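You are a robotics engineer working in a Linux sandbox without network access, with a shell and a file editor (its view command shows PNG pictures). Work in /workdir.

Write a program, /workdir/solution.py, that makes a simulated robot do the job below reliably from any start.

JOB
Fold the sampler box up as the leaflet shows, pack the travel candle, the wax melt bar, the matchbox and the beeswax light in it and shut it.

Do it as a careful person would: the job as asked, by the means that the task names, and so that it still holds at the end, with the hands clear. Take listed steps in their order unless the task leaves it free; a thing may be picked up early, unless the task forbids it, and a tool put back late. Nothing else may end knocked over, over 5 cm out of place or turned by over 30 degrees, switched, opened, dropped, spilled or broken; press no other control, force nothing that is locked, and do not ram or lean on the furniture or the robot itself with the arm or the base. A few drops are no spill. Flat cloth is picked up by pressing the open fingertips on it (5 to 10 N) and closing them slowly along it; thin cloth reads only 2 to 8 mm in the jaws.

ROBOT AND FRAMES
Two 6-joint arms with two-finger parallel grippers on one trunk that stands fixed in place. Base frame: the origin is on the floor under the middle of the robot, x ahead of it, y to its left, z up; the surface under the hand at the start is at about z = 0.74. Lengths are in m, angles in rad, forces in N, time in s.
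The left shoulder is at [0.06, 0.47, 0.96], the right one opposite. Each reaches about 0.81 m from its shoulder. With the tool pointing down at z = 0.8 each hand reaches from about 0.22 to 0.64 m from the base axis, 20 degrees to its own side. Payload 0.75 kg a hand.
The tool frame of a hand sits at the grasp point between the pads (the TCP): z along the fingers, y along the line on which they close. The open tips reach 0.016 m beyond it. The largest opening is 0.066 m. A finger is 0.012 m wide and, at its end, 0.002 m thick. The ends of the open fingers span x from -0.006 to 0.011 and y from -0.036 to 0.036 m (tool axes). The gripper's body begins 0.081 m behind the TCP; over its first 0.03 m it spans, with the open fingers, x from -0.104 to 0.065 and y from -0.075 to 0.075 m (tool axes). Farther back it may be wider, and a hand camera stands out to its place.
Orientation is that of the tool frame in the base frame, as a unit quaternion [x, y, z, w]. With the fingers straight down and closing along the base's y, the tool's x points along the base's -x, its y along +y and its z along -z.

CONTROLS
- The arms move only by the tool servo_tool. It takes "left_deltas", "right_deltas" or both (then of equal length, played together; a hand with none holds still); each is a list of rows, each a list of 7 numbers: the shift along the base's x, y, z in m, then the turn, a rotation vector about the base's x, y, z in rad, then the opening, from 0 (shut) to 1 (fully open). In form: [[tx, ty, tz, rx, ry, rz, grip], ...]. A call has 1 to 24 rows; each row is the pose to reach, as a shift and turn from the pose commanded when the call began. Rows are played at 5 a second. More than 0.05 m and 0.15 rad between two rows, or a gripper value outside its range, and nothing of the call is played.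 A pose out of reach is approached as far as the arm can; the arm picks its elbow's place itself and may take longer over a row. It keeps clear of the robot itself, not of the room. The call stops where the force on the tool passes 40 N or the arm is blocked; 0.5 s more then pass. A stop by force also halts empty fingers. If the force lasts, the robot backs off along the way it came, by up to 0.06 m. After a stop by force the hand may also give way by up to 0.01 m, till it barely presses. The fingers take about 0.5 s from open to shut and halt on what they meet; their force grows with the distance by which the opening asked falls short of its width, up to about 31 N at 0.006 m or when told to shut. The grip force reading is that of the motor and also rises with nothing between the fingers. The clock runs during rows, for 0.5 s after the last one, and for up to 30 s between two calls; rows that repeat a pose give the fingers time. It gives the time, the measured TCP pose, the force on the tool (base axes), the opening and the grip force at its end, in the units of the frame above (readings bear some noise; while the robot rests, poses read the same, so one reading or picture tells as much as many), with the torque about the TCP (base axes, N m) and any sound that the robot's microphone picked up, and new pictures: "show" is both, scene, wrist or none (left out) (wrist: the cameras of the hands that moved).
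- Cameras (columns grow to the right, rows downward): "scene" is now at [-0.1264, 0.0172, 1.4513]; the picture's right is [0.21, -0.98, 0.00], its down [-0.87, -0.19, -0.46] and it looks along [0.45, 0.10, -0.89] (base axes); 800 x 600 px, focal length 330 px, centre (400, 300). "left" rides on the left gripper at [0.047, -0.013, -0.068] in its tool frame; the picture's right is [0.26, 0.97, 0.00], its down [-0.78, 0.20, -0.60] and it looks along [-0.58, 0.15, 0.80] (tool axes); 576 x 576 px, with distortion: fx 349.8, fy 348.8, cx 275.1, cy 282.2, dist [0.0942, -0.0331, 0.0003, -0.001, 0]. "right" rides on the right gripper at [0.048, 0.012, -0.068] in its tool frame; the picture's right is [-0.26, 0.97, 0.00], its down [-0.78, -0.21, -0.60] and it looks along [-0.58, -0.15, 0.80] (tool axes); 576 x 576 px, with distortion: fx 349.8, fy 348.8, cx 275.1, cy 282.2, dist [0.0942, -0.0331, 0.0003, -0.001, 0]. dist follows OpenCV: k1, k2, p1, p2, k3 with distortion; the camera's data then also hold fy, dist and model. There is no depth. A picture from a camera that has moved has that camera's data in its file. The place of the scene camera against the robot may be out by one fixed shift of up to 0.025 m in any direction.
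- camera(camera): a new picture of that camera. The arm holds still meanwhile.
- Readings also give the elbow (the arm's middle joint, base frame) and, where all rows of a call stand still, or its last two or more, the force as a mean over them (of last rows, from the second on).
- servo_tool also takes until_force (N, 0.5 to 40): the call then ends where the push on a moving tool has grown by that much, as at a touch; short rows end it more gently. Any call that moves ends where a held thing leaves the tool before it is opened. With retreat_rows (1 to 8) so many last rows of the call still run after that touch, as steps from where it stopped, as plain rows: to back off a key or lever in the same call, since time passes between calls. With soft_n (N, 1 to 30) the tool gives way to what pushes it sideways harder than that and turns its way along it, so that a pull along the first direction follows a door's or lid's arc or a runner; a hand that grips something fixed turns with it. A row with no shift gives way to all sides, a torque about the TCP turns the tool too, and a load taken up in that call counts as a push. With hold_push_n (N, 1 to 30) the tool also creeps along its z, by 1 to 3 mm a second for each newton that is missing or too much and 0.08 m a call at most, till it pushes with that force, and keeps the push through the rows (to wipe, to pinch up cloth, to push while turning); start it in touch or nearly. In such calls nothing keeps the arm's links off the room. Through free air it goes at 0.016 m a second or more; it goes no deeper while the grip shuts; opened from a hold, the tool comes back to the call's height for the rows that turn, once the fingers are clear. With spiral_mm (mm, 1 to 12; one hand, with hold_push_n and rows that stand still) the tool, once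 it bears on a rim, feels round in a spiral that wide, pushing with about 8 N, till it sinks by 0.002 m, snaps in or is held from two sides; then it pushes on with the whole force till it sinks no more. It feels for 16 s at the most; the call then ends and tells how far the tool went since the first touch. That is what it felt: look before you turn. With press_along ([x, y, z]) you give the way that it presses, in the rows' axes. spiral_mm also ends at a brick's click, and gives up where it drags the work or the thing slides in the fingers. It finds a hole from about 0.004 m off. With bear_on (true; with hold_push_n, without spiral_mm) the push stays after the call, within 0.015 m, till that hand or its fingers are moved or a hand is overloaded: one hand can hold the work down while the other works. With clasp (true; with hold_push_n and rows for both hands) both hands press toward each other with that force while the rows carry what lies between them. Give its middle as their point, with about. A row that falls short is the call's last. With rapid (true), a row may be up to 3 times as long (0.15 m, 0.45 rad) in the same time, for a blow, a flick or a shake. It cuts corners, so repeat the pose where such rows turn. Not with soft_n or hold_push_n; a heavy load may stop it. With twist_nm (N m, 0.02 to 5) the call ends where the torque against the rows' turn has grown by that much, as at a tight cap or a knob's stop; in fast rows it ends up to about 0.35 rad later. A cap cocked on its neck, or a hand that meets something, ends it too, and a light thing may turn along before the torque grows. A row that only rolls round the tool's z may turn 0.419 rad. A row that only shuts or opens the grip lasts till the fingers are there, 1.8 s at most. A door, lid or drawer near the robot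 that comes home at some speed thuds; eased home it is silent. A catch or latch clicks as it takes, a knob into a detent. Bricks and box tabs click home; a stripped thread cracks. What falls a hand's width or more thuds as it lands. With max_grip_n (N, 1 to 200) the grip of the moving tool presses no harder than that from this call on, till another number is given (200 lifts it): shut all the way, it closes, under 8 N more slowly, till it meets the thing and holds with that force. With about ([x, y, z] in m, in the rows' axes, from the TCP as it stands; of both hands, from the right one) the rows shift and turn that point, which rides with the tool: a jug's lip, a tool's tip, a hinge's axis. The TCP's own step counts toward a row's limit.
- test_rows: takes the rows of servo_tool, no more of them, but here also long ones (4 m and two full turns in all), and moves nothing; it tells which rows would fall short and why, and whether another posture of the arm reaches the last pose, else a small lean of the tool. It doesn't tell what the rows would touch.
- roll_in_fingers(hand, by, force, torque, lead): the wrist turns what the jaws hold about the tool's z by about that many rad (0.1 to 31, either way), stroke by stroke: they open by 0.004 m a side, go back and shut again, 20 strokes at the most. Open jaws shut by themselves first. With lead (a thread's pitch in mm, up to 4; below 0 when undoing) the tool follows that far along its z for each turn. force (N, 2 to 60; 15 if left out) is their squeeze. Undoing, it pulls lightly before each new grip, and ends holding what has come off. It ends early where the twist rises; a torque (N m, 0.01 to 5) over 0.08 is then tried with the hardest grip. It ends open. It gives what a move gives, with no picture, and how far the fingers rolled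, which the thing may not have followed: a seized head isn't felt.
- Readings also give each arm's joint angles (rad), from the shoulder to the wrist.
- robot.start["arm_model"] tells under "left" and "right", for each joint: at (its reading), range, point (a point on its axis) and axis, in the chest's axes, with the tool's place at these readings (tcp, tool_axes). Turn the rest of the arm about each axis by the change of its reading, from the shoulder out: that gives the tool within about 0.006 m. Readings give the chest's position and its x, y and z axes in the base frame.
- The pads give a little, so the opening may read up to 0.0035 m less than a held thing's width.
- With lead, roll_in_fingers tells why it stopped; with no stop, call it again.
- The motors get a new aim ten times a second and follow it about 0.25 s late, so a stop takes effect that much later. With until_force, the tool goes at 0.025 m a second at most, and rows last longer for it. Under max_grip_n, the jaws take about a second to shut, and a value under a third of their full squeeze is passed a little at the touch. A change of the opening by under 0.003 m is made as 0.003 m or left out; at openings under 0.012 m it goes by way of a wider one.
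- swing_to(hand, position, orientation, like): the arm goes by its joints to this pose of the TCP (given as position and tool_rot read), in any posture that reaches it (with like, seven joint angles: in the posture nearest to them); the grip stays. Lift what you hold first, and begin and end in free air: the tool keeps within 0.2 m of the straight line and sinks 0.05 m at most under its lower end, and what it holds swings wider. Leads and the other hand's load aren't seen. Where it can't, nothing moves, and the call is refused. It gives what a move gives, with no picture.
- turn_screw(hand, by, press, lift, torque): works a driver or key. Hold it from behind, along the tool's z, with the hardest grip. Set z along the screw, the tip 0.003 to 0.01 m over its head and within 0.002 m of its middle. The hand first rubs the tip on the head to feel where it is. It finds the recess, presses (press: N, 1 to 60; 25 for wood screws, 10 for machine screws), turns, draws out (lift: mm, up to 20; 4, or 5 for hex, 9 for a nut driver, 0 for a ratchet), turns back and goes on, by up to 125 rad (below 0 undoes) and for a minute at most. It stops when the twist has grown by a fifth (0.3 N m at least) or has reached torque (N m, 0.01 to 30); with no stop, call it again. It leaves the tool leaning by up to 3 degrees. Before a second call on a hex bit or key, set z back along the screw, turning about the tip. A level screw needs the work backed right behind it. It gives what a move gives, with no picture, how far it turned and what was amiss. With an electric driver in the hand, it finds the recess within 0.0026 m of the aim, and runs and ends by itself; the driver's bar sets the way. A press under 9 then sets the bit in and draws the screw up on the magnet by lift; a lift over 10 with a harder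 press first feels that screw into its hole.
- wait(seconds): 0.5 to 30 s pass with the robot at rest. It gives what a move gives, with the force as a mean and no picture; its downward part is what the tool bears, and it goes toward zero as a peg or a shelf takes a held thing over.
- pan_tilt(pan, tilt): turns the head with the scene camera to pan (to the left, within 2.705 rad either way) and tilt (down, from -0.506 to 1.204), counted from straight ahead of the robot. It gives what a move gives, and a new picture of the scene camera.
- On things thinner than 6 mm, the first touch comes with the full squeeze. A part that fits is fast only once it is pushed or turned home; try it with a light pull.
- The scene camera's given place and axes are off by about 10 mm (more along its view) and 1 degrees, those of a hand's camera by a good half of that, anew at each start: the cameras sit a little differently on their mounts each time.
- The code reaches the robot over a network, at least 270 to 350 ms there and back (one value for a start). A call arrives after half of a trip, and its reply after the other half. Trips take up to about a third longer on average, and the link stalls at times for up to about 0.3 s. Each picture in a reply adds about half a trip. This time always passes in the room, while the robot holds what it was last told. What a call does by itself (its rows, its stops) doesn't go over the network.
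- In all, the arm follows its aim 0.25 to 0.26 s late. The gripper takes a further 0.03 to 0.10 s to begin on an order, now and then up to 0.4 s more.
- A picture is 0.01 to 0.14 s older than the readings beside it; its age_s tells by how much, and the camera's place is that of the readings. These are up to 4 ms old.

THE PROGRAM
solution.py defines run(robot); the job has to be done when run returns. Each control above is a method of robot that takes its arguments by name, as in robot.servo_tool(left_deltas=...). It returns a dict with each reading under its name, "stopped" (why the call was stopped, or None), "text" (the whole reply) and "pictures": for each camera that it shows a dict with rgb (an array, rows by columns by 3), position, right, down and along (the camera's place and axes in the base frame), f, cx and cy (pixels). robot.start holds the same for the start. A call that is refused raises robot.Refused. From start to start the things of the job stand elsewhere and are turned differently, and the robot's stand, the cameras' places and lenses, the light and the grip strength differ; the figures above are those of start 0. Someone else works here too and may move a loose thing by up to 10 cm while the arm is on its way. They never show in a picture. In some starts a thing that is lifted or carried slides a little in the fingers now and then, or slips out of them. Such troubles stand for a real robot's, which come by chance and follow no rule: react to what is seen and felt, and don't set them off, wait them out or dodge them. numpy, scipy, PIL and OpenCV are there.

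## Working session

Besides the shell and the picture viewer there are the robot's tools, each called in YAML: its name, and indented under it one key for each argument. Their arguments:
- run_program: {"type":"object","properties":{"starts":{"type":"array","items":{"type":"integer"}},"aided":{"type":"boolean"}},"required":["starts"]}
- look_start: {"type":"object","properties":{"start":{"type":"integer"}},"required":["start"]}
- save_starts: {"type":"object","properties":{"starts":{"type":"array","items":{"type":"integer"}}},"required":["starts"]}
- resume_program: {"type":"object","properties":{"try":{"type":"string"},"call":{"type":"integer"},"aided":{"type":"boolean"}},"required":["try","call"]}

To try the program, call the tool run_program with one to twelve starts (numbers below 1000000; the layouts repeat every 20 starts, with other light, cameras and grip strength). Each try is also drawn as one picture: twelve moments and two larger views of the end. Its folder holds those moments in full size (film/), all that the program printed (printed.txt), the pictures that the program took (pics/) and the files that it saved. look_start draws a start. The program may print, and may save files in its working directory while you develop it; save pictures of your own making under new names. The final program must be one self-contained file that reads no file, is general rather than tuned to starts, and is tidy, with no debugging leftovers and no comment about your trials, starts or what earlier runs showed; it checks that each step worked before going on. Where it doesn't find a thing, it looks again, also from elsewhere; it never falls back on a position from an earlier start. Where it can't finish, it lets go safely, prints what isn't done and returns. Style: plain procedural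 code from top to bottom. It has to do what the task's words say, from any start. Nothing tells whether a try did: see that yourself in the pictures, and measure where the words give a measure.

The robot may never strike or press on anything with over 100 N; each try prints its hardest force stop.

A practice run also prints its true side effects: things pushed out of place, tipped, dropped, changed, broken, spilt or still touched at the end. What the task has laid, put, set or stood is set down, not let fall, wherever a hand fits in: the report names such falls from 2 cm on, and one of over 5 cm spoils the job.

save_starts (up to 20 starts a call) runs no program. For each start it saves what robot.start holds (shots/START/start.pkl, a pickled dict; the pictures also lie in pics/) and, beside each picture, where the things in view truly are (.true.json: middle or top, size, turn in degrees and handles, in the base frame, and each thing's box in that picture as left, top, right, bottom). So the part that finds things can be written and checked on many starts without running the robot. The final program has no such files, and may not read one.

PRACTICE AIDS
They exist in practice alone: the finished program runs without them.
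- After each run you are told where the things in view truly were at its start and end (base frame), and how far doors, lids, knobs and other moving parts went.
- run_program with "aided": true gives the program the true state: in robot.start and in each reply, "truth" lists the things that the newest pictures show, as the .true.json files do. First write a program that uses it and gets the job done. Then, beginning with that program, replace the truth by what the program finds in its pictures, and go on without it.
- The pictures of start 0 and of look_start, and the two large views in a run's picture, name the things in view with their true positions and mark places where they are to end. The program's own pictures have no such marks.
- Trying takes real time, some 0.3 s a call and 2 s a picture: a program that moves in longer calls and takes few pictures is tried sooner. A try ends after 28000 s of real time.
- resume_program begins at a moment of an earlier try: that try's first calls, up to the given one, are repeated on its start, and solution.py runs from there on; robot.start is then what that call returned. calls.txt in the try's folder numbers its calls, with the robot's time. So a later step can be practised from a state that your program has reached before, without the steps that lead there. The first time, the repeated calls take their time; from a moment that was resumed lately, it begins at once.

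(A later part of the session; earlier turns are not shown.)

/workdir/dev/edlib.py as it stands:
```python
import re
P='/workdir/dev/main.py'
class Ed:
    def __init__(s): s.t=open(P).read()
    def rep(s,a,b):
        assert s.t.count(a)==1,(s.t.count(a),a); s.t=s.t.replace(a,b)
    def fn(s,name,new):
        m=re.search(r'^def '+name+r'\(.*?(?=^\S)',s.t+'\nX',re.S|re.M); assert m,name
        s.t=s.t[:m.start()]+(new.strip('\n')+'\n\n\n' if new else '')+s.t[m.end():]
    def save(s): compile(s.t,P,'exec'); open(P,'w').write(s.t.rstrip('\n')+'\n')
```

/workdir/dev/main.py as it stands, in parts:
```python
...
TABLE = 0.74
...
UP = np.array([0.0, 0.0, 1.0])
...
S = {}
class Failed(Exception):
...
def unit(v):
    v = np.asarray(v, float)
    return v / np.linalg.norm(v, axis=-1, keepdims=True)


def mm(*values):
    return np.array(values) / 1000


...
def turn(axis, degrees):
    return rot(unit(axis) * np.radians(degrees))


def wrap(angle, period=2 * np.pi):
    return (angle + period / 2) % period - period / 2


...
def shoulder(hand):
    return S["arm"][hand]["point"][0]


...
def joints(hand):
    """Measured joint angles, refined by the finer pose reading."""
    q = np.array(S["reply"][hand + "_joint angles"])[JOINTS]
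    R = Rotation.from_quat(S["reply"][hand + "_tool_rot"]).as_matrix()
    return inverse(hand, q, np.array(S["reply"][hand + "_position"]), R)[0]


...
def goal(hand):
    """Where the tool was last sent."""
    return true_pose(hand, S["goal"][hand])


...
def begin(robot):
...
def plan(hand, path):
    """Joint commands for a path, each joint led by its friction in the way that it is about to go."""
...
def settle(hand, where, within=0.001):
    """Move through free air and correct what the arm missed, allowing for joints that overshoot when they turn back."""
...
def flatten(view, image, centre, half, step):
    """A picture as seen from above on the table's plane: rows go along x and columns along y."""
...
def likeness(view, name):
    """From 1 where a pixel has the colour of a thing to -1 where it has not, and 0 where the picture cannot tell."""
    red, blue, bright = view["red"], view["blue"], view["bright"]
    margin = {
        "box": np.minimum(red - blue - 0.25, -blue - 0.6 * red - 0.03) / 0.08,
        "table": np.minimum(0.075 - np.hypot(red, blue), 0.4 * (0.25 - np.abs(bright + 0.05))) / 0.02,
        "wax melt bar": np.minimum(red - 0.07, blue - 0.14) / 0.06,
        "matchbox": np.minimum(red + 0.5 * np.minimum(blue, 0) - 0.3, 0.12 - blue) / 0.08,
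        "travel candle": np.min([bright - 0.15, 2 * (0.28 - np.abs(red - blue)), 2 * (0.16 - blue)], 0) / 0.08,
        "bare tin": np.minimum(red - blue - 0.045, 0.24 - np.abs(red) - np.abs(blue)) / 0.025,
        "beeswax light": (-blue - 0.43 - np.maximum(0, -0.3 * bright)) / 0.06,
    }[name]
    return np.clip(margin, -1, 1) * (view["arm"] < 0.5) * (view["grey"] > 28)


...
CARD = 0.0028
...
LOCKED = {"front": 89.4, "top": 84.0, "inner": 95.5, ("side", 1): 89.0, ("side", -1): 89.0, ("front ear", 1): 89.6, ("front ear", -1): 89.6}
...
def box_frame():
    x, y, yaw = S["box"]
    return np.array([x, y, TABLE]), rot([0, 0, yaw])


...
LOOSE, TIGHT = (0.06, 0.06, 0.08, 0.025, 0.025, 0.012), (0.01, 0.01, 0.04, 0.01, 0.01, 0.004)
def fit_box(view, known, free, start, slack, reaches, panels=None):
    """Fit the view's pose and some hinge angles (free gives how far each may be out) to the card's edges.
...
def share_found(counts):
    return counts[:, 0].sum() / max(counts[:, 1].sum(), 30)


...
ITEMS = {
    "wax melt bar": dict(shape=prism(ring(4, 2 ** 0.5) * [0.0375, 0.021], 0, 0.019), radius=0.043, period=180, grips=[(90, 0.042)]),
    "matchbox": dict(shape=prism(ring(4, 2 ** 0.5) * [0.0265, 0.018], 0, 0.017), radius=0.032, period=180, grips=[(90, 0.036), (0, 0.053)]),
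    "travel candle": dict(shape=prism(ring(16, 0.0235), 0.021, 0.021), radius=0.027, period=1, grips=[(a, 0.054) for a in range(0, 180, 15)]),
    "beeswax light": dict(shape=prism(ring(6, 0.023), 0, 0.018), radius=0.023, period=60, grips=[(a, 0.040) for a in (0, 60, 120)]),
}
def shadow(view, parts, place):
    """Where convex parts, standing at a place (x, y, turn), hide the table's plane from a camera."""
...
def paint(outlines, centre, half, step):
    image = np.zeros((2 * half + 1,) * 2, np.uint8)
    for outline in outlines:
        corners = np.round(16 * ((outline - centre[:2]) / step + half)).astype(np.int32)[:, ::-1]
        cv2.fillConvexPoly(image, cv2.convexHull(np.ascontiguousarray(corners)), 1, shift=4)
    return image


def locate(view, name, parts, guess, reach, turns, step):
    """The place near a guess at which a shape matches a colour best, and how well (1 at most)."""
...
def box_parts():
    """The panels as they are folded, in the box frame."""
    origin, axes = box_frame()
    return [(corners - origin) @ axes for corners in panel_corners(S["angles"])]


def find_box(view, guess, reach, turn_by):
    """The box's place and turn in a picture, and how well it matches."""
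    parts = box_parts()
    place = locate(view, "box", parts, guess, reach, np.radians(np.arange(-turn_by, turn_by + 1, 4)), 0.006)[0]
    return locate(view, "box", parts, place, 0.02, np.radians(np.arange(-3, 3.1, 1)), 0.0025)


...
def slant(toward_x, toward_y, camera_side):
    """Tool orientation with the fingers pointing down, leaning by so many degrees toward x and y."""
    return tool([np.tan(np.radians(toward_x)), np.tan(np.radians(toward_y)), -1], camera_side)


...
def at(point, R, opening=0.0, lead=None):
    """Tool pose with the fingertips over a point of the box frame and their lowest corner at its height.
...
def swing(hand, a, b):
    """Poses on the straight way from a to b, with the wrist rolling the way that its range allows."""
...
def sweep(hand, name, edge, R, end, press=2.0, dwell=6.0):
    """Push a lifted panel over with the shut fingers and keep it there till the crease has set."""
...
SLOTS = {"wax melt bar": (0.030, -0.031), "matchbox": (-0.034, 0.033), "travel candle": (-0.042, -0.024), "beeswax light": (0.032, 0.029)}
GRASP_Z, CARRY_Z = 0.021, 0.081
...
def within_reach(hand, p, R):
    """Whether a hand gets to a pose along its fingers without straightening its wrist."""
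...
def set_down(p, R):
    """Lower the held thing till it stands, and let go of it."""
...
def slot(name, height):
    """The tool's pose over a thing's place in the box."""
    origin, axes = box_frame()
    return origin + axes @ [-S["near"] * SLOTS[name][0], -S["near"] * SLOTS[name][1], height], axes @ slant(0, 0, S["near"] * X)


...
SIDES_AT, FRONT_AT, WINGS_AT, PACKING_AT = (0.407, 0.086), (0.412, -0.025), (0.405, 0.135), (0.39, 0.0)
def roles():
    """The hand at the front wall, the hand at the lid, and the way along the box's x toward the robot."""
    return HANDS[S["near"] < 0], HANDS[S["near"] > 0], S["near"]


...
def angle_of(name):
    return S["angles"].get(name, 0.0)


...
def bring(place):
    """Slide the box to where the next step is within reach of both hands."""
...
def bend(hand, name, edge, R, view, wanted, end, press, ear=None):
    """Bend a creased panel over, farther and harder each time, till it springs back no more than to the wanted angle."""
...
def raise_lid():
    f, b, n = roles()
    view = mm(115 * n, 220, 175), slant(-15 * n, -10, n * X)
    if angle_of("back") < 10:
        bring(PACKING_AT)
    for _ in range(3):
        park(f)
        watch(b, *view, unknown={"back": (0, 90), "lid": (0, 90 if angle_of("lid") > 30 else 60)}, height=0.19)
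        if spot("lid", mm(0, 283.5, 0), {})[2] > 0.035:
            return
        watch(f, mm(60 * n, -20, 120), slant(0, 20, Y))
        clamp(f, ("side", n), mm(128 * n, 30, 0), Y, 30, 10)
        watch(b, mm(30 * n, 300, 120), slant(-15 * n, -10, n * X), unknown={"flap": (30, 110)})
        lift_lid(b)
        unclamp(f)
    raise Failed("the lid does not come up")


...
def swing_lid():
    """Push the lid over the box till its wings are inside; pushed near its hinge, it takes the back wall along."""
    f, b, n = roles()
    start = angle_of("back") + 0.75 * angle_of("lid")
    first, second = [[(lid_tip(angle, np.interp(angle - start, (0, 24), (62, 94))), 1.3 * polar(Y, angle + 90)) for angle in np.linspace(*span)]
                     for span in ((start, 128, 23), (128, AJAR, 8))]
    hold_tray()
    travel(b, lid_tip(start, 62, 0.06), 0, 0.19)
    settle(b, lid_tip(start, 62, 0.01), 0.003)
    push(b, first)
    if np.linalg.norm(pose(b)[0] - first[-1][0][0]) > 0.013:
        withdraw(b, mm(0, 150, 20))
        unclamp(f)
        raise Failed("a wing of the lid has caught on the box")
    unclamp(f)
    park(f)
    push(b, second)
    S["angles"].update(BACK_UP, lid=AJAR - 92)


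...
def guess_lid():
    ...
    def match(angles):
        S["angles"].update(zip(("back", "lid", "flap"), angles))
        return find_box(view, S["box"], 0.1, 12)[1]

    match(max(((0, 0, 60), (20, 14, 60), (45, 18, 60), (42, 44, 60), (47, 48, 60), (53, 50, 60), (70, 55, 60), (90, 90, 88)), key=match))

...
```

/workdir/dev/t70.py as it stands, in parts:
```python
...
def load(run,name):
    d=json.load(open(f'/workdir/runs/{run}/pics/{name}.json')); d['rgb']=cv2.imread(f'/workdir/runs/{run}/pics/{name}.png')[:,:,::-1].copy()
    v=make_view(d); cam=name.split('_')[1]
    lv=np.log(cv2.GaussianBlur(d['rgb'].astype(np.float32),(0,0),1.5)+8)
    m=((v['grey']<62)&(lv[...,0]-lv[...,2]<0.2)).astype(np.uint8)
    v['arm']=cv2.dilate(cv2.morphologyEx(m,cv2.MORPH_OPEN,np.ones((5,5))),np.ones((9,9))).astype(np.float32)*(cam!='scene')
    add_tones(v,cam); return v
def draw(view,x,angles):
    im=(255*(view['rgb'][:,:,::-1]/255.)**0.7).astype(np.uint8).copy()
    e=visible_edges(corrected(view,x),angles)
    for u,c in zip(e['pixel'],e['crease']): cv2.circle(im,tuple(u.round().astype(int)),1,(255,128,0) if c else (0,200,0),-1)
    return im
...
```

View /workdir/pics/m.png

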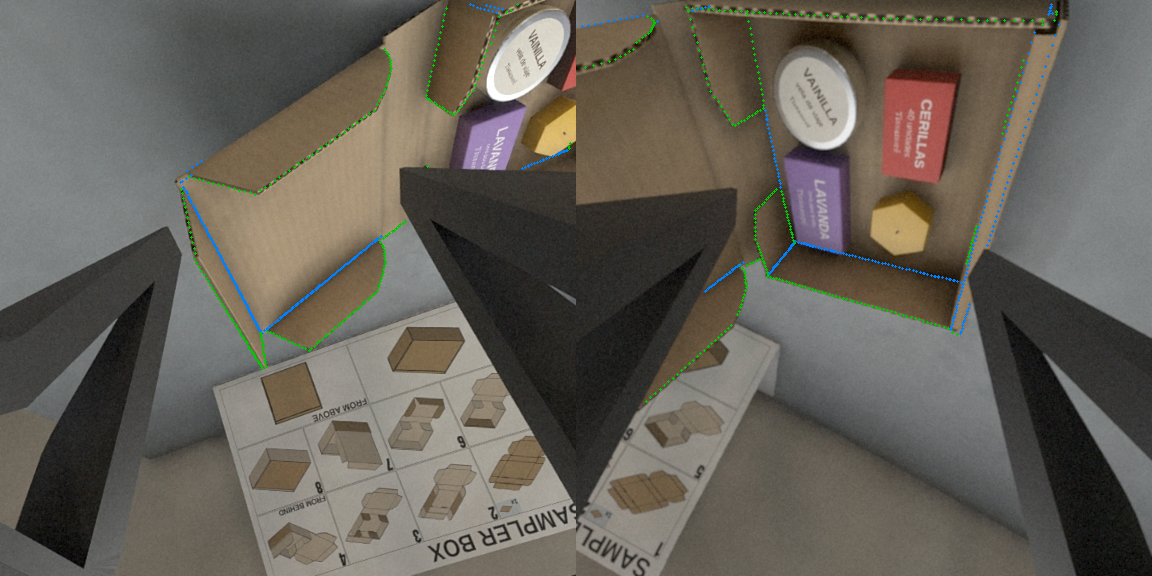

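```bash
cd /workdir; sed -n '/^def crease/,/^def raise_sides/p' dev/main.py; cd runs; for d in 112_start* 118_start* 122_start*; do l=$(sed -n '/== fold_wings/,/== pack/p' $d/trace.txt | grep -oE 'wing[+-]=[0-9]+(/[0-9]+)?' | tr '\n' ' '); [ -n "$l" ] && echo "$d $l"; done; cd 128_start63;  ls pics/*.png | sed -n '60,76p' | xargs -n1 basename | tr '\n' ' '
```

```text
def crease(hand, name, edge, R, view, end=80.0, over=20.0):
    """Pry a flat panel up till it stays high enough for a finger to get behind it."""
    for _ in range(7):
        watch(hand, *view, unknown={name: (0, 110)})
        if angle_of(name) >= 28:
            return
        pry(hand, name, edge, R, {name: end}, over, 0.5, 8.5 if angle_of(name) < 4 else 6.5)
    raise Failed(f"the panel {name} does not lift")


def bend(hand, name, edge, R, view, wanted, end, press, ear=None):
    """Bend a creased panel over, farther and harder each time, till it springs back no more than to the wanted angle."""
    for more in (0, 4, 8):
        if angle_of(name) < wanted:
            sweep(hand, name, edge, R, end + more, press * (1 + more / 16), 4)
            watch(hand, *view, unknown={name: (20, 120), **({ear: (-45, 0)} if ear else {})})
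    if angle_of(name) < wanted - 4:
        raise Failed(f"the panel {name} does not stay up")


def raise_sides():
112_start10 wing+=1/0 wing+=19/20 wing+=41/42 wing+=97/93 wing-=0/0 wing-=11/11 wing-=35/36 wing-=92/90 
112_start11 wing+=2/1 wing+=38/38 wing+=85/86 wing+=94/95 wing-=0/0 wing-=7/8 wing-=34/34 wing-=85/86 wing-=94/93 
112_start13 wing+=2/0 wing+=44/44 wing+=93/94 wing-=0/0 wing-=33/34 wing-=93/92 
112_start14 wing-=1/0 wing-=6/8 wing-=39/40 wing-=93/94 wing+=0/0 wing+=7/8 wing+=32/34 wing+=93/91 
112_start15 wing+=1/0 wing+=5/5 wing+=37/38 wing+=88/89 wing-=0/0 wing-=9/9 wing-=33/34 wing-=88/87 
112_start2 wing+=1/0 wing+=9/9 wing+=37/38 wing+=87/89 wing+=92/94 wing-=0/0 wing-=8/9 wing-=33/34 wing-=90/88 
112_start3 wing+=1/0 wing+=10/10 wing+=40/40 wing+=90/91 wing-=0/0 wing-=9/9 wing-=33/33 wing-=88/85 wing-=95/94 
112_start5 wing+=1/0 wing+=7/8 wing+=34/35 wing+=94/90 wing-=0/0 wing-=7/7 wing-=34/34 wing-=91/89 
112_start6 wing+=1/0 wing+=42/42 wing+=94/95 wing-=0/0 wing-=9/10 wing-=33/34 wing-=92/90 
112_start8 wing+=1/1 wing+=43/44 wing+=90/91 wing-=0/0 wing-=7/7 wing-=33/34 wing-=90/89 
118_start21 wing-=0/0 wing-=8/9 wing-=39/39 wing-=91/92 wing+=0/0 wing+=5/5 wing+=34/35 wing+=91/89 
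118_start24 wing+=2/0 wing+=44/44 wing+=91/92 wing-=2/0 wing-=18/14 wing-=36/36 wing-=86/88 wing-=96/95 
118_start25 wing+=1/0 wing+=5/6 wing+=37/38 wing+=91/92 wing-=0/0 wing-=6/7 wing-=34/35 wing-=90/89 
118_start27 wing+=1/0 wing+=44/44 wing+=89/89 wing-=0/0 wing-=7/7 wing-=34/35 wing-=90/88 
118_start32 wing-=0/0 wing-=18/19 wing-=41/42 wing-=95/96 wing+=0/0 wing+=8/9 wing+=34/35 wing+=90/88 
118_start36 wing+=1/0 wing+=14/14 wing+=34/34 wing+=91/92 wing-=1/0 wing-=8/9 wing-=34/35 wing-=92/90 
118_start37 wing+=1/0 wing+=10/12 wing+=37/38 wing+=91/92 wing-=0/0 wing-=26/26 wing-=37/38 wing-=90/89 
118_start38 wing+=1/0 wing+=16/17 wing+=38/39 wing+=90/92 wing-=0/0 wing-=8/9 wing-=35/35 wing-=93/92 
122_start29 wing+=1/0 wing+=44/44 wing+=88/88 wing+=94/95 wing-=0/0 wing-=7/8 wing-=34/35 wing-=94/93 
122_start37 wing+=1/1 wing+=41/42 wing+=90/91 wing-=0/0 wing-=6/6 wing-=33/34 wing-=92/91 
122_start38 wing+=1/0 wing+=15/16 wing+=40/40 wing+=90/92 wing-=0/0 wing-=10/11 wing-=35/36 wing-=91/89 
122_start39 wing+=1/0 wing+=5/6 wing+=38/38 wing+=91/91 wing-=0/0 wing-=6/7 wing-=34/34 wing-=86/87 wing-=96/97 
122_start41 wing-=0/0 wing-=17/18 wing-=40/41 wing-=89/90 wing+=0/0 wing+=8/8 wing+=34/34 wing+=93/92 
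122_start43 wing+=1/0 wing+=10/11 wing+=40/40 wing+=87/88 wing+=97/99 wing-=1/0 wing-=9/10 wing-=34/36 wing-=80/81 wing-=94/92 
122_start46 wing+=2/1 wing+=44/44 wing+=90/91 wing-=0/0 wing-=12/13 wing-=37/38 wing-=92/90 
122_start48 wing+=1/0 wing+=42/43 wing+=92/92 wing-=0/0 wing-=7/8 wing-=30/33 wing-=88/87 
122_start50 wing+=1/0 wing+=6/7 wing+=39/39 wing+=87/88 wing+=99/100 wing-=2/0 wing-=14/12 wing-=33/38 wing-=92/90 
122_start53 wing+=1/0 wing+=43/44 wing+=91/92 wing-=0/0 wing-=9/10 wing-=36/37 wing-=91/89 
122_start54 wing-=0/0 wing-=15/16 wing-=39/39 wing-=92/93 wing+=0/0 wing+=10/10 wing+=34/36 wing+=92/91 
380_left.png 384_right.png 391_left.png 402_left.png 412_left.png 421_left.png 431_left.png 439_left.png 446_right.png 455_right.png 465_right.png 467_right.png 476_right.png 487_right.png 496_right.png 502_left.png 511_left.png 
```

```bash
cd /workdir/dev; cat > t71.py <<'E'
from t70 import *
S.update(table={},near=1,locked=True,load=None); ims=[]
A=dict(LOCKED); A.update({('wing',1):94,('wing',-1):89,'flap':62,('back ear',1):86,('back ear',-1):86})
for name,box in (('487_right',(0.405,0.135,np.pi)),('496_right',(0.405,0.135,np.pi)),('608_right',(0.39,0.0,np.pi))):
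    v=load('128_start63',name); S['box']=np.array(box); res=[]
    for w in (35,82,90,96):
        a=dict(A); a['wing',-1]=w; S['angles']=a
        x=fit_box(v,a,{},np.zeros(6),LOOSE,(40,30,30,22,22,15,10,6,4,3,2))[0]
        r=fit_box(v,a,{k:8. for k in('flap',('wing',1),('wing',-1),('back ear',1),('back ear',-1))},x,LOOSE,(20,15,10,8,5,3,2)); res.append(r)
        print(name,w,round(share_found(r[2]),2),round(r[3]),{k:round(float(r[1][k])) for k in('flap',('wing',1),('wing',-1))},np.round(r[0][:6],3))
    r=max(res,key=merit); ims.append(draw(v,r[0],r[1]))
cv2.imwrite('/workdir/pics/m.png',np.hstack(ims))
E
python t71.py
```

```text
487_right 35 0.87 237 {'flap': 64, ('wing', 1): 93, ('wing', -1): 35} [-0.02  -0.041  0.042  0.004 -0.011  0.006]
487_right 82 0.78 185 {'flap': 67, ('wing', 1): 92, ('wing', -1): 87} [-0.021 -0.04   0.039  0.002 -0.007  0.005]
487_right 90 0.76 174 {'flap': 66, ('wing', 1): 94, ('wing', -1): 87} [-0.02  -0.04   0.039  0.002 -0.008  0.005]
487_right 96 0.77 182 {'flap': 68, ('wing', 1): 93, ('wing', -1): 87} [-0.022 -0.041  0.039  0.002 -0.007  0.005]
496_right 35 0.69 164 {'flap': 61, ('wing', 1): 90, ('wing', -1): 38} [-0.019 -0.033  0.05   0.008 -0.013  0.006]
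496_right 82 0.87 219 {'flap': 64, ('wing', 1): 93, ('wing', -1): 85} [-0.02  -0.037  0.046  0.006 -0.011  0.005]
496_right 90 0.84 209 {'flap': 66, ('wing', 1): 98, ('wing', -1): 88} [-0.021 -0.045  0.037  0.001 -0.008  0.005]
496_right 96 0.87 216 {'flap': 66, ('wing', 1): 98, ('wing', -1): 89} [-0.017 -0.048  0.035  0.    -0.008  0.003]
608_right 35 0.91 237 {'flap': 65, ('wing', 1): 94, ('wing', -1): 18} [-0.034 -0.041  0.062 -0.005 -0.002  0.006]
608_right 82 0.94 266 {'flap': 65, ('wing', 1): 94, ('wing', -1): 85} [-0.031 -0.041  0.063 -0.005 -0.003  0.007]
608_right 90 0.94 264 {'flap': 65, ('wing', 1): 94, ('wing', -1): 86} [-0.031 -0.04   0.063 -0.005 -0.003  0.007]
608_right 96 0.94 265 {'flap': 65, ('wing', 1): 94, ('wing', -1): 86} [-0.03  -0.04   0.063 -0.005 -0.003  0.007]
```

View /workdir/pics/m.png

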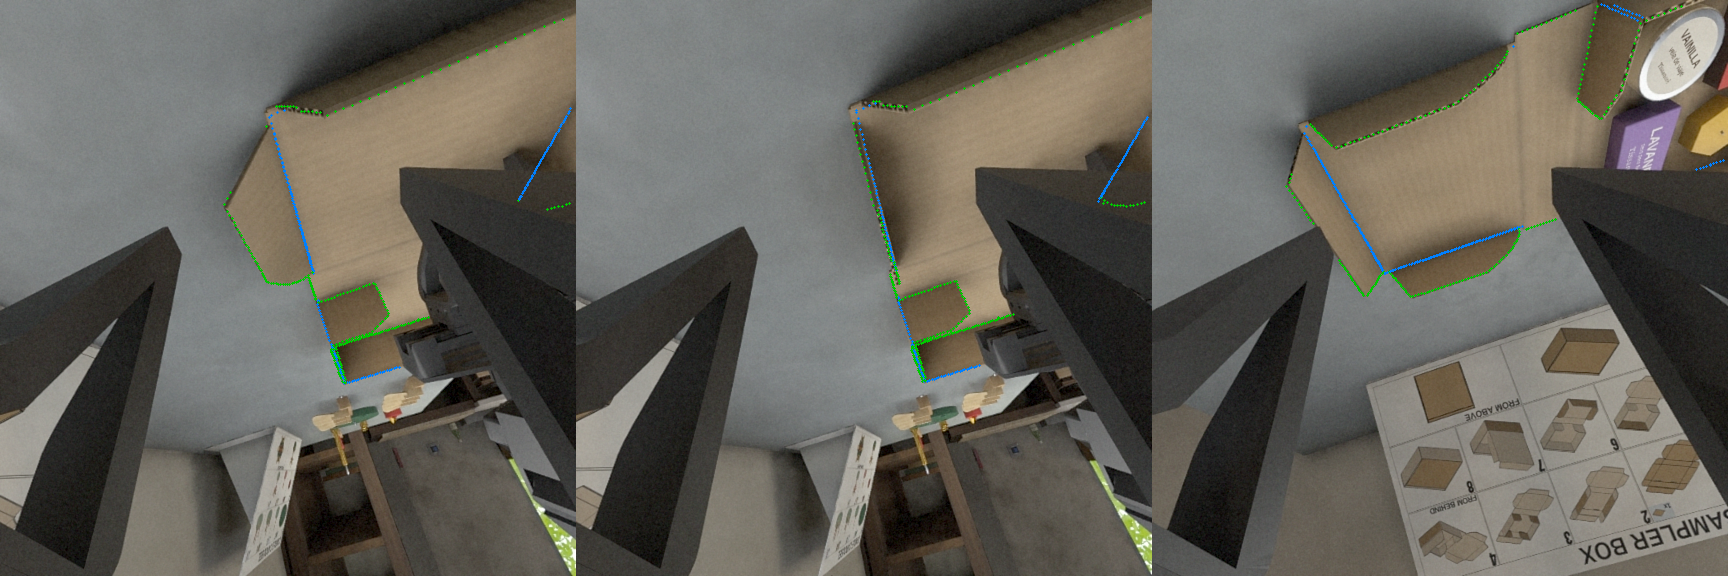

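```bash
cd /workdir/dev; cat > t72.py <<'E'
import glob,pickle,re,numpy as np
from main import *
rows=[]
for d in sorted(glob.glob('/workdir/runs/118_*')+glob.glob('/workdir/runs/122_*')):
    t=open(d+'/trace.txt').read(); m=re.search(r'#(\d+) == shut_lid',t)
    if not m: continue
    st=pickle.load(open(f'{d}/state_{m[1]}.pkl','rb'))[1]; S.update(st); o,B=box_frame(); n=st['near']
    r=[(-n*((st['items'][k][:2]-o[:2])@B[:2,:2]))*1000 for k in SLOTS]; rows.append(np.ravel(r))
    print(d[-11:],*[np.round(x) for x in r],[round(np.degrees(wrap(st['items'][k][2]-st['box'][2],np.pi))) for k in list(SLOTS)[:2]])
print(np.round(np.mean(rows,0),1),np.round(np.std(rows,0),1))
E
python t72.py; grep -n '^SLOTS' main_v8.py main_v9.py main.py
```

```text
118_start21 [ 27. -34.] [-44.  39.] [-43. -23.] [41. 28.] [-1, -1]
118_start24 [ 29. -34.] [-44.  32.] [-43. -24.] [43. 32.] [-1, 1]
118_start25 [ 30. -32.] [-46.  33.] [-41. -27.] [48. 30.] [1, 1]
118_start27 [ 33. -29.] [-41.  40.] [-41. -26.] [43. 36.] [0, -1]
118_start32 [ 40. -36.] [-39.  36.] [-38. -25.] [43. 31.] [0, 0]
118_start36 [ 32. -35.] [-36.  32.] [-40. -25.] [44. 29.] [1, 0]
118_start38 [ 37. -27.] [-37.  41.] [-41. -24.] [45. 35.] [1, -1]
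122_start29 [ 35. -36.] [-45.  37.] [-34. -24.] [43. 34.] [1, 0]
122_start37 [ 31. -33.] [-41.  31.] [-40. -26.] [44. 31.] [0, 0]
122_start38 [ 33. -30.] [-35.  41.] [-39. -23.] [45. 31.] [0, 0]
122_start39 [ 29. -29.] [-45.  38.] [-44. -27.] [41. 33.] [0, -3]
122_start41 [ 32. -37.] [-39.  33.] [-44. -21.] [43. 29.] [-1, -1]
122_start43 [ 33. -30.] [-42.  39.] [-40. -24.] [45. 35.] [0, 0]
122_start46 [ 37. -29.] [-37.  39.] [-39. -24.] [41. 33.] [1, 0]
122_start48 [ 31. -32.] [-38.  37.] [-39. -19.] [44. 36.] [0, 0]
122_start50 [ 37. -30.] [-34.  40.] [-39. -24.] [40. 37.] [-1, -1]
122_start53 [ 33. -33.] [-41.  35.] [-39. -22.] [46. 36.] [-1, 1]
122_start54 [ 33. -33.] [-38.  34.] [-44. -24.] [41. 34.] [0, 0]
[ 32.9 -32.3 -40.1  36.5 -40.4 -23.9  43.4  32.8] [3.2 2.9 3.6 3.3 2.3 2.  1.9 2.7]
main_v8.py:1250:SLOTS = {"wax melt bar": (0.031, -0.031), "matchbox": (-0.042, 0.033), "travel candle": (-0.042, -0.024), "beeswax light": (0.040, 0.029)}
main_v9.py:1248:SLOTS = {"wax melt bar": (0.031, -0.031), "matchbox": (-0.042, 0.033), "travel candle": (-0.042, -0.024), "beeswax light": (0.040, 0.029)}
main.py:1254:SLOTS = {"wax melt bar": (0.030, -0.031), "matchbox": (-0.034, 0.033), "travel candle": (-0.042, -0.024), "beeswax light": (0.032, 0.029)}
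```

```bash
cd /workdir/dev; for r in 118_start38 122_start48 122_start43; do echo $r; sed -n '/== shut_lid/,$p' ../runs/$r/trace.txt | grep -v 'look' | cut -c1-120 | sed -n '1,14p'; ls ../runs/$r/pics/*scene.png | xargs -n1 basename | tr '\n' ' '; echo; done; for s in 48 60 61 62 64 65 66 67 68 70; do ls ../runs/128_start$s/pics/*scene.png | tail -1; done | tr '\n' ' '; grep -n '^LOCKED' -A2 main.py
```

```text
118_start38
#525 == shut_lid t=1176 real=1614
#581 find_box 0.33 (437 -8 197) 
#583 find_box 0.37 (426 -13 198) 
#586 find_box 0.21 (509 34 157) 
#597 find_box 0.23 (422 -1 177) 
#597 shut lid: the box is not seen
#601 find_box 0.17 (492 41 166) 
#601 find_box 0.20 (485 42 161) 
#601 find_box 0.33 (485 42 161) 
#601 find_box 0.40 (467 39 162) 
#601 find_box 0.40 (470 58 187) 
#601 find_box 0.52 (480 39 181) 
#601 find_box 0.63 (449 43 161) 
#601 find_box 0.59 (467 30 162) 
000_scene.png 001_scene.png 003_scene.png 039_scene.png 661_scene.png 663_scene.png 674_scene.png 676_scene.png 687_scene.png 689_scene.png 700_scene.png 702_scene.png 703_scene.png 
122_start48
#573 == shut_lid t=1283 real=1787
#627 swing_lid r tip=(-45 39 144) miss=(-20 12 18) F=(4 17 13) w=0 T:lid=72 bear+=98 box=(416 27 0 -172)
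#632 swing_lid r tip=(-27 2 91) miss=(-3 1 1) F=(5 6 2) w=0 T:back=32 lid=58 bear+=84 box=(382 122 0 -160)
#634 find_box 0.41 (445 -4 198) 
#636 find_box 0.46 (441 -5 198) 
#638 find_box 0.44 (443 -3 198) 
#638 shut lid: the box is not seen
#642 find_box 0.14 (501 16 188) T: box=(375 136 0 -159)
#642 find_box 0.31 (380 126 194) 
#642 find_box 0.34 (409 116 167) 
#642 find_box 0.35 (377 126 192) 
#642 find_box 0.33 (394 80 194) 
#642 find_box 0.46 (415 25 194) 
#642 find_box 0.56 (449 6 188) 
000_scene.png 001_scene.png 003_scene.png 040_scene.png 160_scene.png 687_scene.png 692_scene.png 702_scene.png 704_scene.png 715_scene.png 717_scene.png 751_scene.png 755_scene.png 757_scene.png 776_scene.png 781_scene.png 787_scene.png 789_scene.png 800_scene.png 802_scene.png 803_scene.png 
122_start43
#554 == shut_lid t=1237 real=1666
#609 swing_lid r tip=(-23 28 128) miss=(-0 1 2) F=(5 5 3) w=0 T:back=90 lid=39 box=(400 4 3 179) tilt=2
#614 swing_lid r tip=(-24 1 94) miss=(-0 0 3) F=(5 5 4) w=0 T:lid=64 box=(398 7 0 180)
#634 find_box 0.35 (404 11 -182) T:flap=91 box=(401 12 0 180)
#634 find_box 0.33 (404 13 -184) 
#634 find_box 0.40 (407 18 -189) 
#634 find_box 0.55 (409 28 -195) 
#634 find_box 0.62 (404 24 -185) 
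#634 find_box 0.62 (406 19 -179) 
#634 find_box 0.63 (403 20 -179) 
#634 find_box 0.93 (404 10 -180) 
#634 find_box 0.93 (404 10 -180) 
#636 == step_aside t=1431 real=1937
#637 The box is folded, packed and shut.
000_scene.png 001_scene.png 003_scene.png 039_scene.png 668_scene.png 673_scene.png 693_scene.png 697_scene.png 
../runs/128_start48/pics/650_scene.png ../runs/128_start60/pics/690_scene.png ../runs/128_start61/pics/780_scene.png ../runs/128_start62/pics/688_scene.png ../runs/128_start64/pics/670_scene.png ../runs/128_start65/pics/762_scene.png ../runs/128_start66/pics/639_scene.png ../runs/128_start67/pics/696_scene.png ../runs/128_start68/pics/646_scene.png ../runs/128_start70/pics/697_scene.png 507:LOCKED = {"front": 89.4, "top": 84.0, "inner": 95.5, ("side", 1): 89.0, ("side", -1): 89.0, ("front ear", 1): 89.6, ("front ear", -1): 89.6}
508-
509-BACK_UP = {"back": 89.5, ("back ear", 1): 89.5, ("back ear", -1): 89.5}
```

```bash
cd /workdir/dev; python - <<'E'
from edlib import *
e=Ed()
e.rep('''    red, blue, bright = view["red"], view["blue"], view["bright"]
    margin = {''','''    if name == "packed box":
        return np.max([likeness(view, part) for part in ("box", *S["packed"])], 0)
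    red, blue, bright = view["red"], view["blue"], view["bright"]
    margin = {''')
e.rep('''    place = locate(view, "box", parts, guess, reach, np.radians(np.arange(-turn_by, turn_by + 1, 4)), 0.006)[0]
    return locate(view, "box", parts, place, 0.02,''','''    place = locate(view, "packed box", parts, guess, reach, np.radians(np.arange(-turn_by, turn_by + 1, 4)), 0.006)[0]
    return locate(view, "packed box", parts, place, 0.02,''')
e.save()
E
cat > t73.py <<'E'
from t70 import *
import glob,time
S.update(table={},near=1,locked=True,load=None,packed=set(ITEMS)); ims=[]
A=dict(LOCKED); A.update({('wing',1):92,('wing',-1):90,'flap':62,('back ear',1):88,('back ear',-1):88})
H=((0, 0, 60), (20, 10, 60), (38, 8, 60), (45, 18, 60), (42, 44, 60), (47, 48, 60), (53, 50, 60), (70, 55, 60), (90, 90, 88))
for run,name,near in (('128_start63','659_scene',1),('118_start38','661_scene',1),('122_start48','687_scene',1),('122_start43','668_scene',1),('128_start60','690_scene',1),('128_start61','780_scene',-1),('128_start65','762_scene',1)):
    S['table']={}; load(run,'003_scene'); v=load(run,name); S['box']=np.array([0.39,0.01*near,np.pi*(near>0)]); out=[]
    for pk in (set(),set(ITEMS)):
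      S['packed']=pk; res=[]; t0=time.time()
      for h in H:
        S['angles']=dict(A,**dict(zip(('back','lid','flap'),h))); p,s=find_box(v,S['box'],0.15,28)
        flat=flatten(v,likeness(v,'packed box'),p,150,0.003); area=(flat*paint(shadow(v,box_parts(),p),p,150,0.003)).sum()
        res.append((s,area,h,p))
      print(run,len(pk),' '.join(f'{h[:2]}:{s:.2f}/{a:.0f}' for s,a,h,p in res),'=>',max(res,key=lambda r:r[0])[2:][0],np.round(max(res,key=lambda r:r[0])[3]*[1000,1000,57.3]),f'{time.time()-t0:.1f}s')
    ims.append(np.hstack([v['rgb'][180:400,290:560,::-1],np.dstack([(127+127*likeness(v,'packed box'))[180:400,290:560].astype(np.uint8)]*3)]))
ims.append(ims[0]*0)
cv2.imwrite('/workdir/pics/m.png',np.vstack([np.hstack(ims[k:k+2]) for k in range(0,8,2)]))
E
python t73.py
```

```text
128_start63 0 (0, 0):0.49/4940 (20, 10):0.63/6556 (38, 8):0.68/7147 (45, 18):0.49/5301 (42, 44):0.42/4129 (47, 48):0.49/4533 (53, 50):0.51/4929 (70, 55):0.70/4920 (90, 90):0.57/4188 => (70, 55, 60) [452. -60. 149.] 1.1s
128_start63 4 (0, 0):0.53/7375 (20, 10):0.61/8639 (38, 8):0.62/9246 (45, 18):0.51/7732 (42, 44):0.51/5937 (47, 48):0.52/5114 (53, 50):0.52/4501 (70, 55):0.49/4134 (90, 90):0.58/3853 => (38, 8, 60) [386.  83. 197.] 2.3s
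118_start38 0 (0, 0):0.36/1828 (20, 10):0.42/3080 (38, 8):0.53/4651 (45, 18):0.62/5491 (42, 44):0.42/3564 (47, 48):0.36/2197 (53, 50):0.57/4196 (70, 55):0.64/4759 (90, 90):0.60/4088 => (70, 55, 60) [420.  47. 153.] 1.0s
118_start38 4 (0, 0):0.46/5583 (20, 10):0.46/5423 (38, 8):0.44/5397 (45, 18):0.45/5625 (42, 44):0.44/5930 (47, 48):0.41/5218 (53, 50):0.40/5349 (70, 55):0.48/3618 (90, 90):0.49/3221 => (90, 90, 88) [312. 136. 211.] 1.9s
122_start48 0 (0, 0):0.17/-2001 (20, 10):0.18/-1409 (38, 8):0.20/-727 (45, 18):0.26/229 (42, 44):0.31/1119 (47, 48):0.40/1877 (53, 50):0.48/2524 (70, 55):0.56/2936 (90, 90):0.50/2385 => (70, 55, 60) [418.   3. 187.] 1.1s
122_start48 4 (0, 0):0.33/2915 (20, 10):0.32/3117 (38, 8):0.28/3080 (45, 18):0.37/3114 (42, 44):0.37/3384 (47, 48):0.38/3438 (53, 50):0.47/4005 (70, 55):0.50/4859 (90, 90):0.53/3879 => (90, 90, 88) [418.   2. 190.] 2.4s
122_start43 0 (0, 0):0.27/-672 (20, 10):0.30/-223 (38, 8):0.30/261 (45, 18):0.39/1519 (42, 44):0.43/2076 (47, 48):0.39/1765 (53, 50):0.41/2099 (70, 55):0.66/3689 (90, 90):0.63/2959 => (70, 55, 60) [388.   4. 182.] 1.1s
122_start43 4 (0, 0):0.35/2084 (20, 10):0.34/2085 (38, 8):0.34/2317 (45, 18):0.36/2656 (42, 44):0.37/2053 (47, 48):0.39/2339 (53, 50):0.39/2562 (70, 55):0.67/4451 (90, 90):0.62/3545 => (70, 55, 60) [388.   5. 183.] 2.3s
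128_start60 0 (0, 0):0.35/-603 (20, 10):0.34/-944 (38, 8):0.35/362 (45, 18):0.45/1427 (42, 44):0.55/2154 (47, 48):0.63/2488 (53, 50):0.62/2380 (70, 55):0.63/2450 (90, 90):0.93/4224 => (90, 90, 88) [388.  39. 179.] 1.0s
128_start60 4 (0, 0):0.34/477 (20, 10):0.31/598 (38, 8):0.34/464 (45, 18):0.44/1528 (42, 44):0.53/2180 (47, 48):0.56/2266 (53, 50):0.56/2139 (70, 55):0.62/2483 (90, 90):0.93/4224 => (90, 90, 88) [388.  39. 179.] 2.2s
128_start61 0 (0, 0):0.35/-501 (20, 10):0.34/-762 (38, 8):0.36/466 (45, 18):0.46/1504 (42, 44):0.59/2361 (47, 48):0.63/2550 (53, 50):0.61/2449 (70, 55):0.62/2487 (90, 90):0.92/4323 => (90, 90, 88) [414. -28.   3.] 1.2s
128_start61 4 (0, 0):0.36/1103 (20, 10):0.34/1059 (38, 8):0.34/732 (45, 18):0.44/1554 (42, 44):0.55/2241 (47, 48):0.60/2470 (53, 50):0.59/2455 (70, 55):0.62/2535 (90, 90):0.92/4323 => (90, 90, 88) [414. -28.   3.] 2.2s
128_start65 0 (0, 0):0.35/-370 (20, 10):0.33/-751 (38, 8):0.36/531 (45, 18):0.45/1540 (42, 44):0.57/2428 (47, 48):0.64/2720 (53, 50):0.64/2701 (70, 55):0.65/2737 (90, 90):0.92/4379 => (90, 90, 88) [402.  20. 180.] 0.9s
128_start65 4 (0, 0):0.33/890 (20, 10):0.30/853 (38, 8):0.36/727 (45, 18):0.44/1648 (42, 44):0.55/2463 (47, 48):0.63/2707 (53, 50):0.63/2732 (70, 55):0.65/2878 (90, 90):0.91/4385 => (90, 90, 88) [400.  20. 180.] 2.3s
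```

View /workdir/pics/m.png

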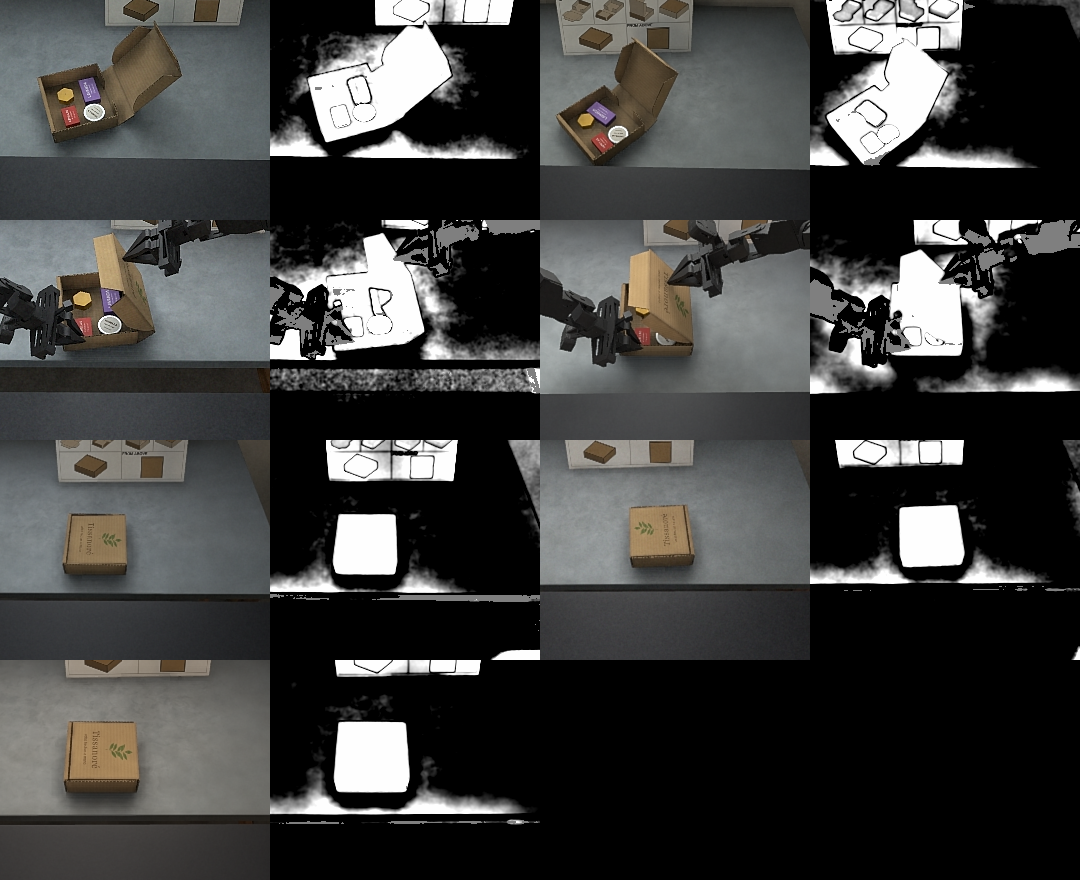

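```bash
cd /workdir/dev; cp main_v11.py main.py; grep -n 'bend(\|slot(' main.py; sed -n '/^def raise_sides/,/^def fold_ears/p' main.py
```

```text
1444:def slot(name, height):
1566:def bend(hand, name, edge, R, view, wanted, end, press, ear=None):
1592:        bend(b, near, near_edge, near_R, near_view, 82, 143, 14, ("back ear", n))
1599:    bend(f, far, far_edge, slant(0, 25, -Y), far_view, 82, 143, 11, ("front ear", -n))
1687:        bend(f, ("wing", n), edge, R, view, 88, 153, 1)
1694:    bend(b, "flap", edge, slant(0, -30, n * X), view, 58, 112, 0)
1698:    bend(b, ("wing", -n), edge, slant(0, -28, Y), view, 88, 150, 1)
1717:    settle(hand, slot(name, CARRY_Z), 0.002)
1718:    set_down(*slot(name, CARD + GRASP_Z))
def raise_sides():
    f, b, n = roles()
    near, near_edge, near_R = ("side", n), mm(136 * n, 25, 0), slant(-8 * n, -18, Y)
    far, far_edge, far_R = ("side", -n), mm(-136 * n, -15, 0), slant(8 * n, 25, -Y)
    near_view, far_view = (mm(105 * n, 100, 80), near_R), (mm(-105 * n, -90, 80), far_R)
    bring(SIDES_AT)
    if angle_of(far) < 28:
        park(f)
        hold(b, mm(30 * n, 35, 2.8), lean(90 + 10 * n, -28), 13)
        crease(f, far, far_edge, far_R, far_view)
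        park(f)
        let_go()
    if angle_of(near) < 78:
        park(b)
        hold(f, mm(-45 * n, -12, 2.8), lean(270, -33), 9.5)
        crease(b, near, near_edge, near_R, near_view)
        bend(b, near, near_edge, near_R, near_view, 82, 143, 14, ("back ear", n))
        S["angles"]["front ear", n] = angle_of(("back ear", n))
        park(b)
        let_go()
    park(f)
    hold(b, mm(30 * n, 35, 2.8), lean(90 + 10 * n, -28), 10)
    crease(f, far, far_edge, far_R, far_view)
    bend(f, far, far_edge, slant(0, 25, -Y), far_view, 82, 143, 11, ("front ear", -n))
    S["angles"]["back ear", -n] = angle_of(("front ear", -n))
    park(f)
    let_go()
    park(b)


def fold_ears(end):
```

```bash
cd /workdir/dev; python - <<'E'
from edlib import *
e=Ed()
e.fn('slot','''def slot(hand, name):
    """The tool's pose at a thing's place in the box; it leans a little where the arm is at full stretch."""
    origin, axes = box_frame()
    p = origin + axes @ [-S["near"] * SLOTS[name][0], -S["near"] * SLOTS[name][1], CARD + GRASP_Z]
    away = unit((p - shoulder(hand)) * [1, 1, 0])
    for tilt in (0, 2, 4, 6, 8):
        R = turn(np.cross(away, UP), tilt) @ axes @ slant(0, 0, S["near"] * X)
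        if within_reach(hand, p + 0.004 * (away - UP), R):
            break
    return p, R
''')
e.rep('''    settle(hand, slot(name, CARRY_Z), 0.002)
    set_down(*slot(name, CARD + GRASP_Z))
''','''    p, R = slot(hand, name)
    settle(hand, (np.r_[p[:2], TABLE + CARRY_Z], R), 0.002)
    set_down(p, R)
''')
e.rep('"wax melt bar": (0.030, -0.031)','"wax melt bar": (0.029, -0.031)')
e.rep('def bend(hand, name, edge, R, view, wanted, end, press, ear=None):','def bend(hand, name, edge, R, view, wanted, ends, press, ear=None):')
e.rep('''    for more in (0, 4, 8):
        if angle_of(name) < wanted:
            sweep(hand, name, edge, R, end + more, press * (1 + more / 16), 4)''','''    for end, harder in zip(ends, (1, 1.25, 1.5)):
        if angle_of(name) < wanted:
            sweep(hand, name, edge, R, end, press * harder, 4)''')
e.rep('near_view, 82, 143, 14,','near_view, 82, (143, 147, 151), 14,')
e.rep('far_view, 82, 143, 11,','far_view, 82, (143, 147, 151), 11,')
e.rep('view, 88, 153, 1)','view, 88, (153, 155, 159), 1)')
e.rep('view, 58, 112, 0)','view, 58, (112, 116, 120), 0)')
e.rep('view, 88, 150, 1)','view, 91, (152, 153, 157), 1)')
e.rep('''    if angle_of("back") < 10:
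        bring(PACKING_AT)''','''    if angle_of("back") + angle_of("lid") < 105:
        bring(PACKING_AT)''')
e.rep('''    """Push the lid over the box till its wings are inside; pushed near its hinge, it takes the back wall along."""
    f, b, n = roles()
    start = angle_of("back") + 0.75 * angle_of("lid")
''','''    """Push the lid over the box till its wings are inside; one with a soft hinge is pushed low, so that it takes the back wall along."""
    f, b, n = roles()
    start, depth = angle_of("back") + 0.75 * angle_of("lid"), np.interp(angle_of("lid"), (5, 13), (62, 94))
''')
e.rep('(0, 24), (62, 94))), 1.3','(0, 24), (62, depth))), 1.3')
e.rep('''        return find_box(view, S["box"], 0.1, 12)[1]

    match(max(((0, 0, 60), (20, 14, 60), (45, 18, 60),''','''        place = find_box(view, S["box"], 0.15, 40)[0]
        return (flatten(view, likeness(view, "box"), place, 150, 0.003) * paint(shadow(view, box_parts(), place), place, 150, 0.003)).sum()

    match(max(((0, 0, 60), (20, 12, 60), (38, 8, 60), (45, 18, 60),''')
e.save()
E
diff main_v11.py main.py; sed -n 40,46p main.py; cat > t74.py <<'E'
import pickle,numpy as np,glob
from main import *
class R_:
    pass
for s in (9,1,2,3):
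    r=R_(); r.start=pickle.load(open(f'/workdir/shots/{s}/start.pkl','rb')); begin(r); S['near']=1 if s!=1 else -1
    for name,hand in (('matchbox','right'),('beeswax light','left'),('wax melt bar','right')):
      out=[]
      for y in (-0.03,-0.015,0,0.015,0.03,0.045):
        S['box']=np.array([0.399,y,np.pi*(S['near']>0)])
        S['goal'][hand]=joints(hand); S['goal'][hand]=plan(hand,swing(hand,goal(hand),at(mm(20*S['near'],0,100),slant(0,0,S['near']*X))))[-1][1]
        p,R=slot(hand,name); out.append(f"{np.degrees(np.arccos(-R[2,2])):.0f}{'' if within_reach(hand,p-0.004*UP,R) else '!'}")
      print(s,name,out)
E
python t74.py
```

```text
1254c1254
< SLOTS = {"wax melt bar": (0.030, -0.031), "matchbox": (-0.034, 0.033), "travel candle": (-0.042, -0.024), "beeswax light": (0.032, 0.029)}
---
> SLOTS = {"wax melt bar": (0.029, -0.031), "matchbox": (-0.034, 0.033), "travel candle": (-0.042, -0.024), "beeswax light": (0.032, 0.029)}
1444,1445c1444,1445
< def slot(name, height):
<     """The tool's pose over a thing's place in the box."""
---
> def slot(hand, name):
>     """The tool's pose at a thing's place in the box; it leans a little where the arm is at full stretch."""
1447c1447,1453
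<     return origin + axes @ [-S["near"] * SLOTS[name][0], -S["near"] * SLOTS[name][1], height], axes @ slant(0, 0, S["near"] * X)
---
>     p = origin + axes @ [-S["near"] * SLOTS[name][0], -S["near"] * SLOTS[name][1], CARD + GRASP_Z]
>     away = unit((p - shoulder(hand)) * [1, 1, 0])
>     for tilt in (0, 2, 4, 6, 8):
>         R = turn(np.cross(away, UP), tilt) @ axes @ slant(0, 0, S["near"] * X)
>         if within_reach(hand, p + 0.004 * (away - UP), R):
>             break
>     return p, R
1566c1572
< def bend(hand, name, edge, R, view, wanted, end, press, ear=None):
---
> def bend(hand, name, edge, R, view, wanted, ends, press, ear=None):
1568c1574
<     for more in (0, 4, 8):
---
>     for end, harder in zip(ends, (1, 1.25, 1.5)):
1570c1576
<             sweep(hand, name, edge, R, end + more, press * (1 + more / 16), 4)
---
>             sweep(hand, name, edge, R, end, press * harder, 4)
1592c1598
<         bend(b, near, near_edge, near_R, near_view, 82, 143, 14, ("back ear", n))
---
>         bend(b, near, near_edge, near_R, near_view, 82, (143, 147, 151), 14, ("back ear", n))
1599c1605
<     bend(f, far, far_edge, slant(0, 25, -Y), far_view, 82, 143, 11, ("front ear", -n))
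---
>     bend(f, far, far_edge, slant(0, 25, -Y), far_view, 82, (143, 147, 151), 11, ("front ear", -n))
1687c1693
<         bend(f, ("wing", n), edge, R, view, 88, 153, 1)
---
>         bend(f, ("wing", n), edge, R, view, 88, (153, 155, 159), 1)
1694c1700
<     bend(b, "flap", edge, slant(0, -30, n * X), view, 58, 112, 0)
---
>     bend(b, "flap", edge, slant(0, -30, n * X), view, 58, (112, 116, 120), 0)
1698c1704
<     bend(b, ("wing", -n), edge, slant(0, -28, Y), view, 88, 150, 1)
---
>     bend(b, ("wing", -n), edge, slant(0, -28, Y), view, 91, (152, 153, 157), 1)
1717,1718c1723,1725
<     settle(hand, slot(name, CARRY_Z), 0.002)
<     set_down(*slot(name, CARD + GRASP_Z))
---
>     p, R = slot(hand, name)
>     settle(hand, (np.r_[p[:2], TABLE + CARRY_Z], R), 0.002)
>     set_down(p, R)
1727c1734
<     if angle_of("back") < 10:
---
>     if angle_of("back") + angle_of("lid") < 105:
1749c1756
<     """Push the lid over the box till its wings are inside; pushed near its hinge, it takes the back wall along."""
---
>     """Push the lid over the box till its wings are inside; one with a soft hinge is pushed low, so that it takes the back wall along."""
1751,1752c1758,1759
<     start = angle_of("back") + 0.75 * angle_of("lid")
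<     first, second = [[(lid_tip(angle, np.interp(angle - start, (0, 24), (62, 94))), 1.3 * polar(Y, angle + 90)) for angle in np.linspace(*span)]
---
>     start, depth = angle_of("back") + 0.75 * angle_of("lid"), np.interp(angle_of("lid"), (5, 13), (62, 94))
>     first, second = [[(lid_tip(angle, np.interp(angle - start, (0, 24), (62, depth))), 1.3 * polar(Y, angle + 90)) for angle in np.linspace(*span)]
1884c1891,1892
<         return find_box(view, S["box"], 0.1, 12)[1]
---
>         place = find_box(view, S["box"], 0.15, 40)[0]
>         return (flatten(view, likeness(view, "box"), place, 150, 0.003) * paint(shadow(view, box_parts(), place), place, 150, 0.003)).sum()
1886c1894
<     match(max(((0, 0, 60), (20, 14, 60), (45, 18, 60), (42, 44, 60), (47, 48, 60), (53, 50, 60), (70, 55, 60), (90, 90, 88)), key=match))
---
>     match(max(((0, 0, 60), (20, 12, 60), (38, 8, 60), (45, 18, 60), (42, 44, 60), (47, 48, 60), (53, 50, 60), (70, 55, 60), (90, 90, 88)), key=match))
    return Rotation.from_matrix(R).as_rotvec()


def turn(axis, degrees):
    return rot(unit(axis) * np.radians(degrees))

Traceback (most recent call last):
  File "/workdir/dev/t74.py", line 11, in <module>
    S['goal'][hand]=joints(hand); S['goal'][hand]=plan(hand,swing(hand,goal(hand),at(mm(20*S['near'],0,100),slant(0,0,S['near']*X))))[-1][1]
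                                                  ~~~~^^^^^^^^^^^^^^^^^^^^^^^^^^^^^^^^^^^^^^^^^^^^^^^^^^^^^^^^^^^^^^^^^^^^^^^^^^^^^^^
  File "/workdir/dev/main.py", line 189, in plan
    raise Failed(f"the {hand} hand cannot reach {np.round(point[0], 3)}")
main.Failed: the right hand cannot reach [0.382 0.045 0.856]
```

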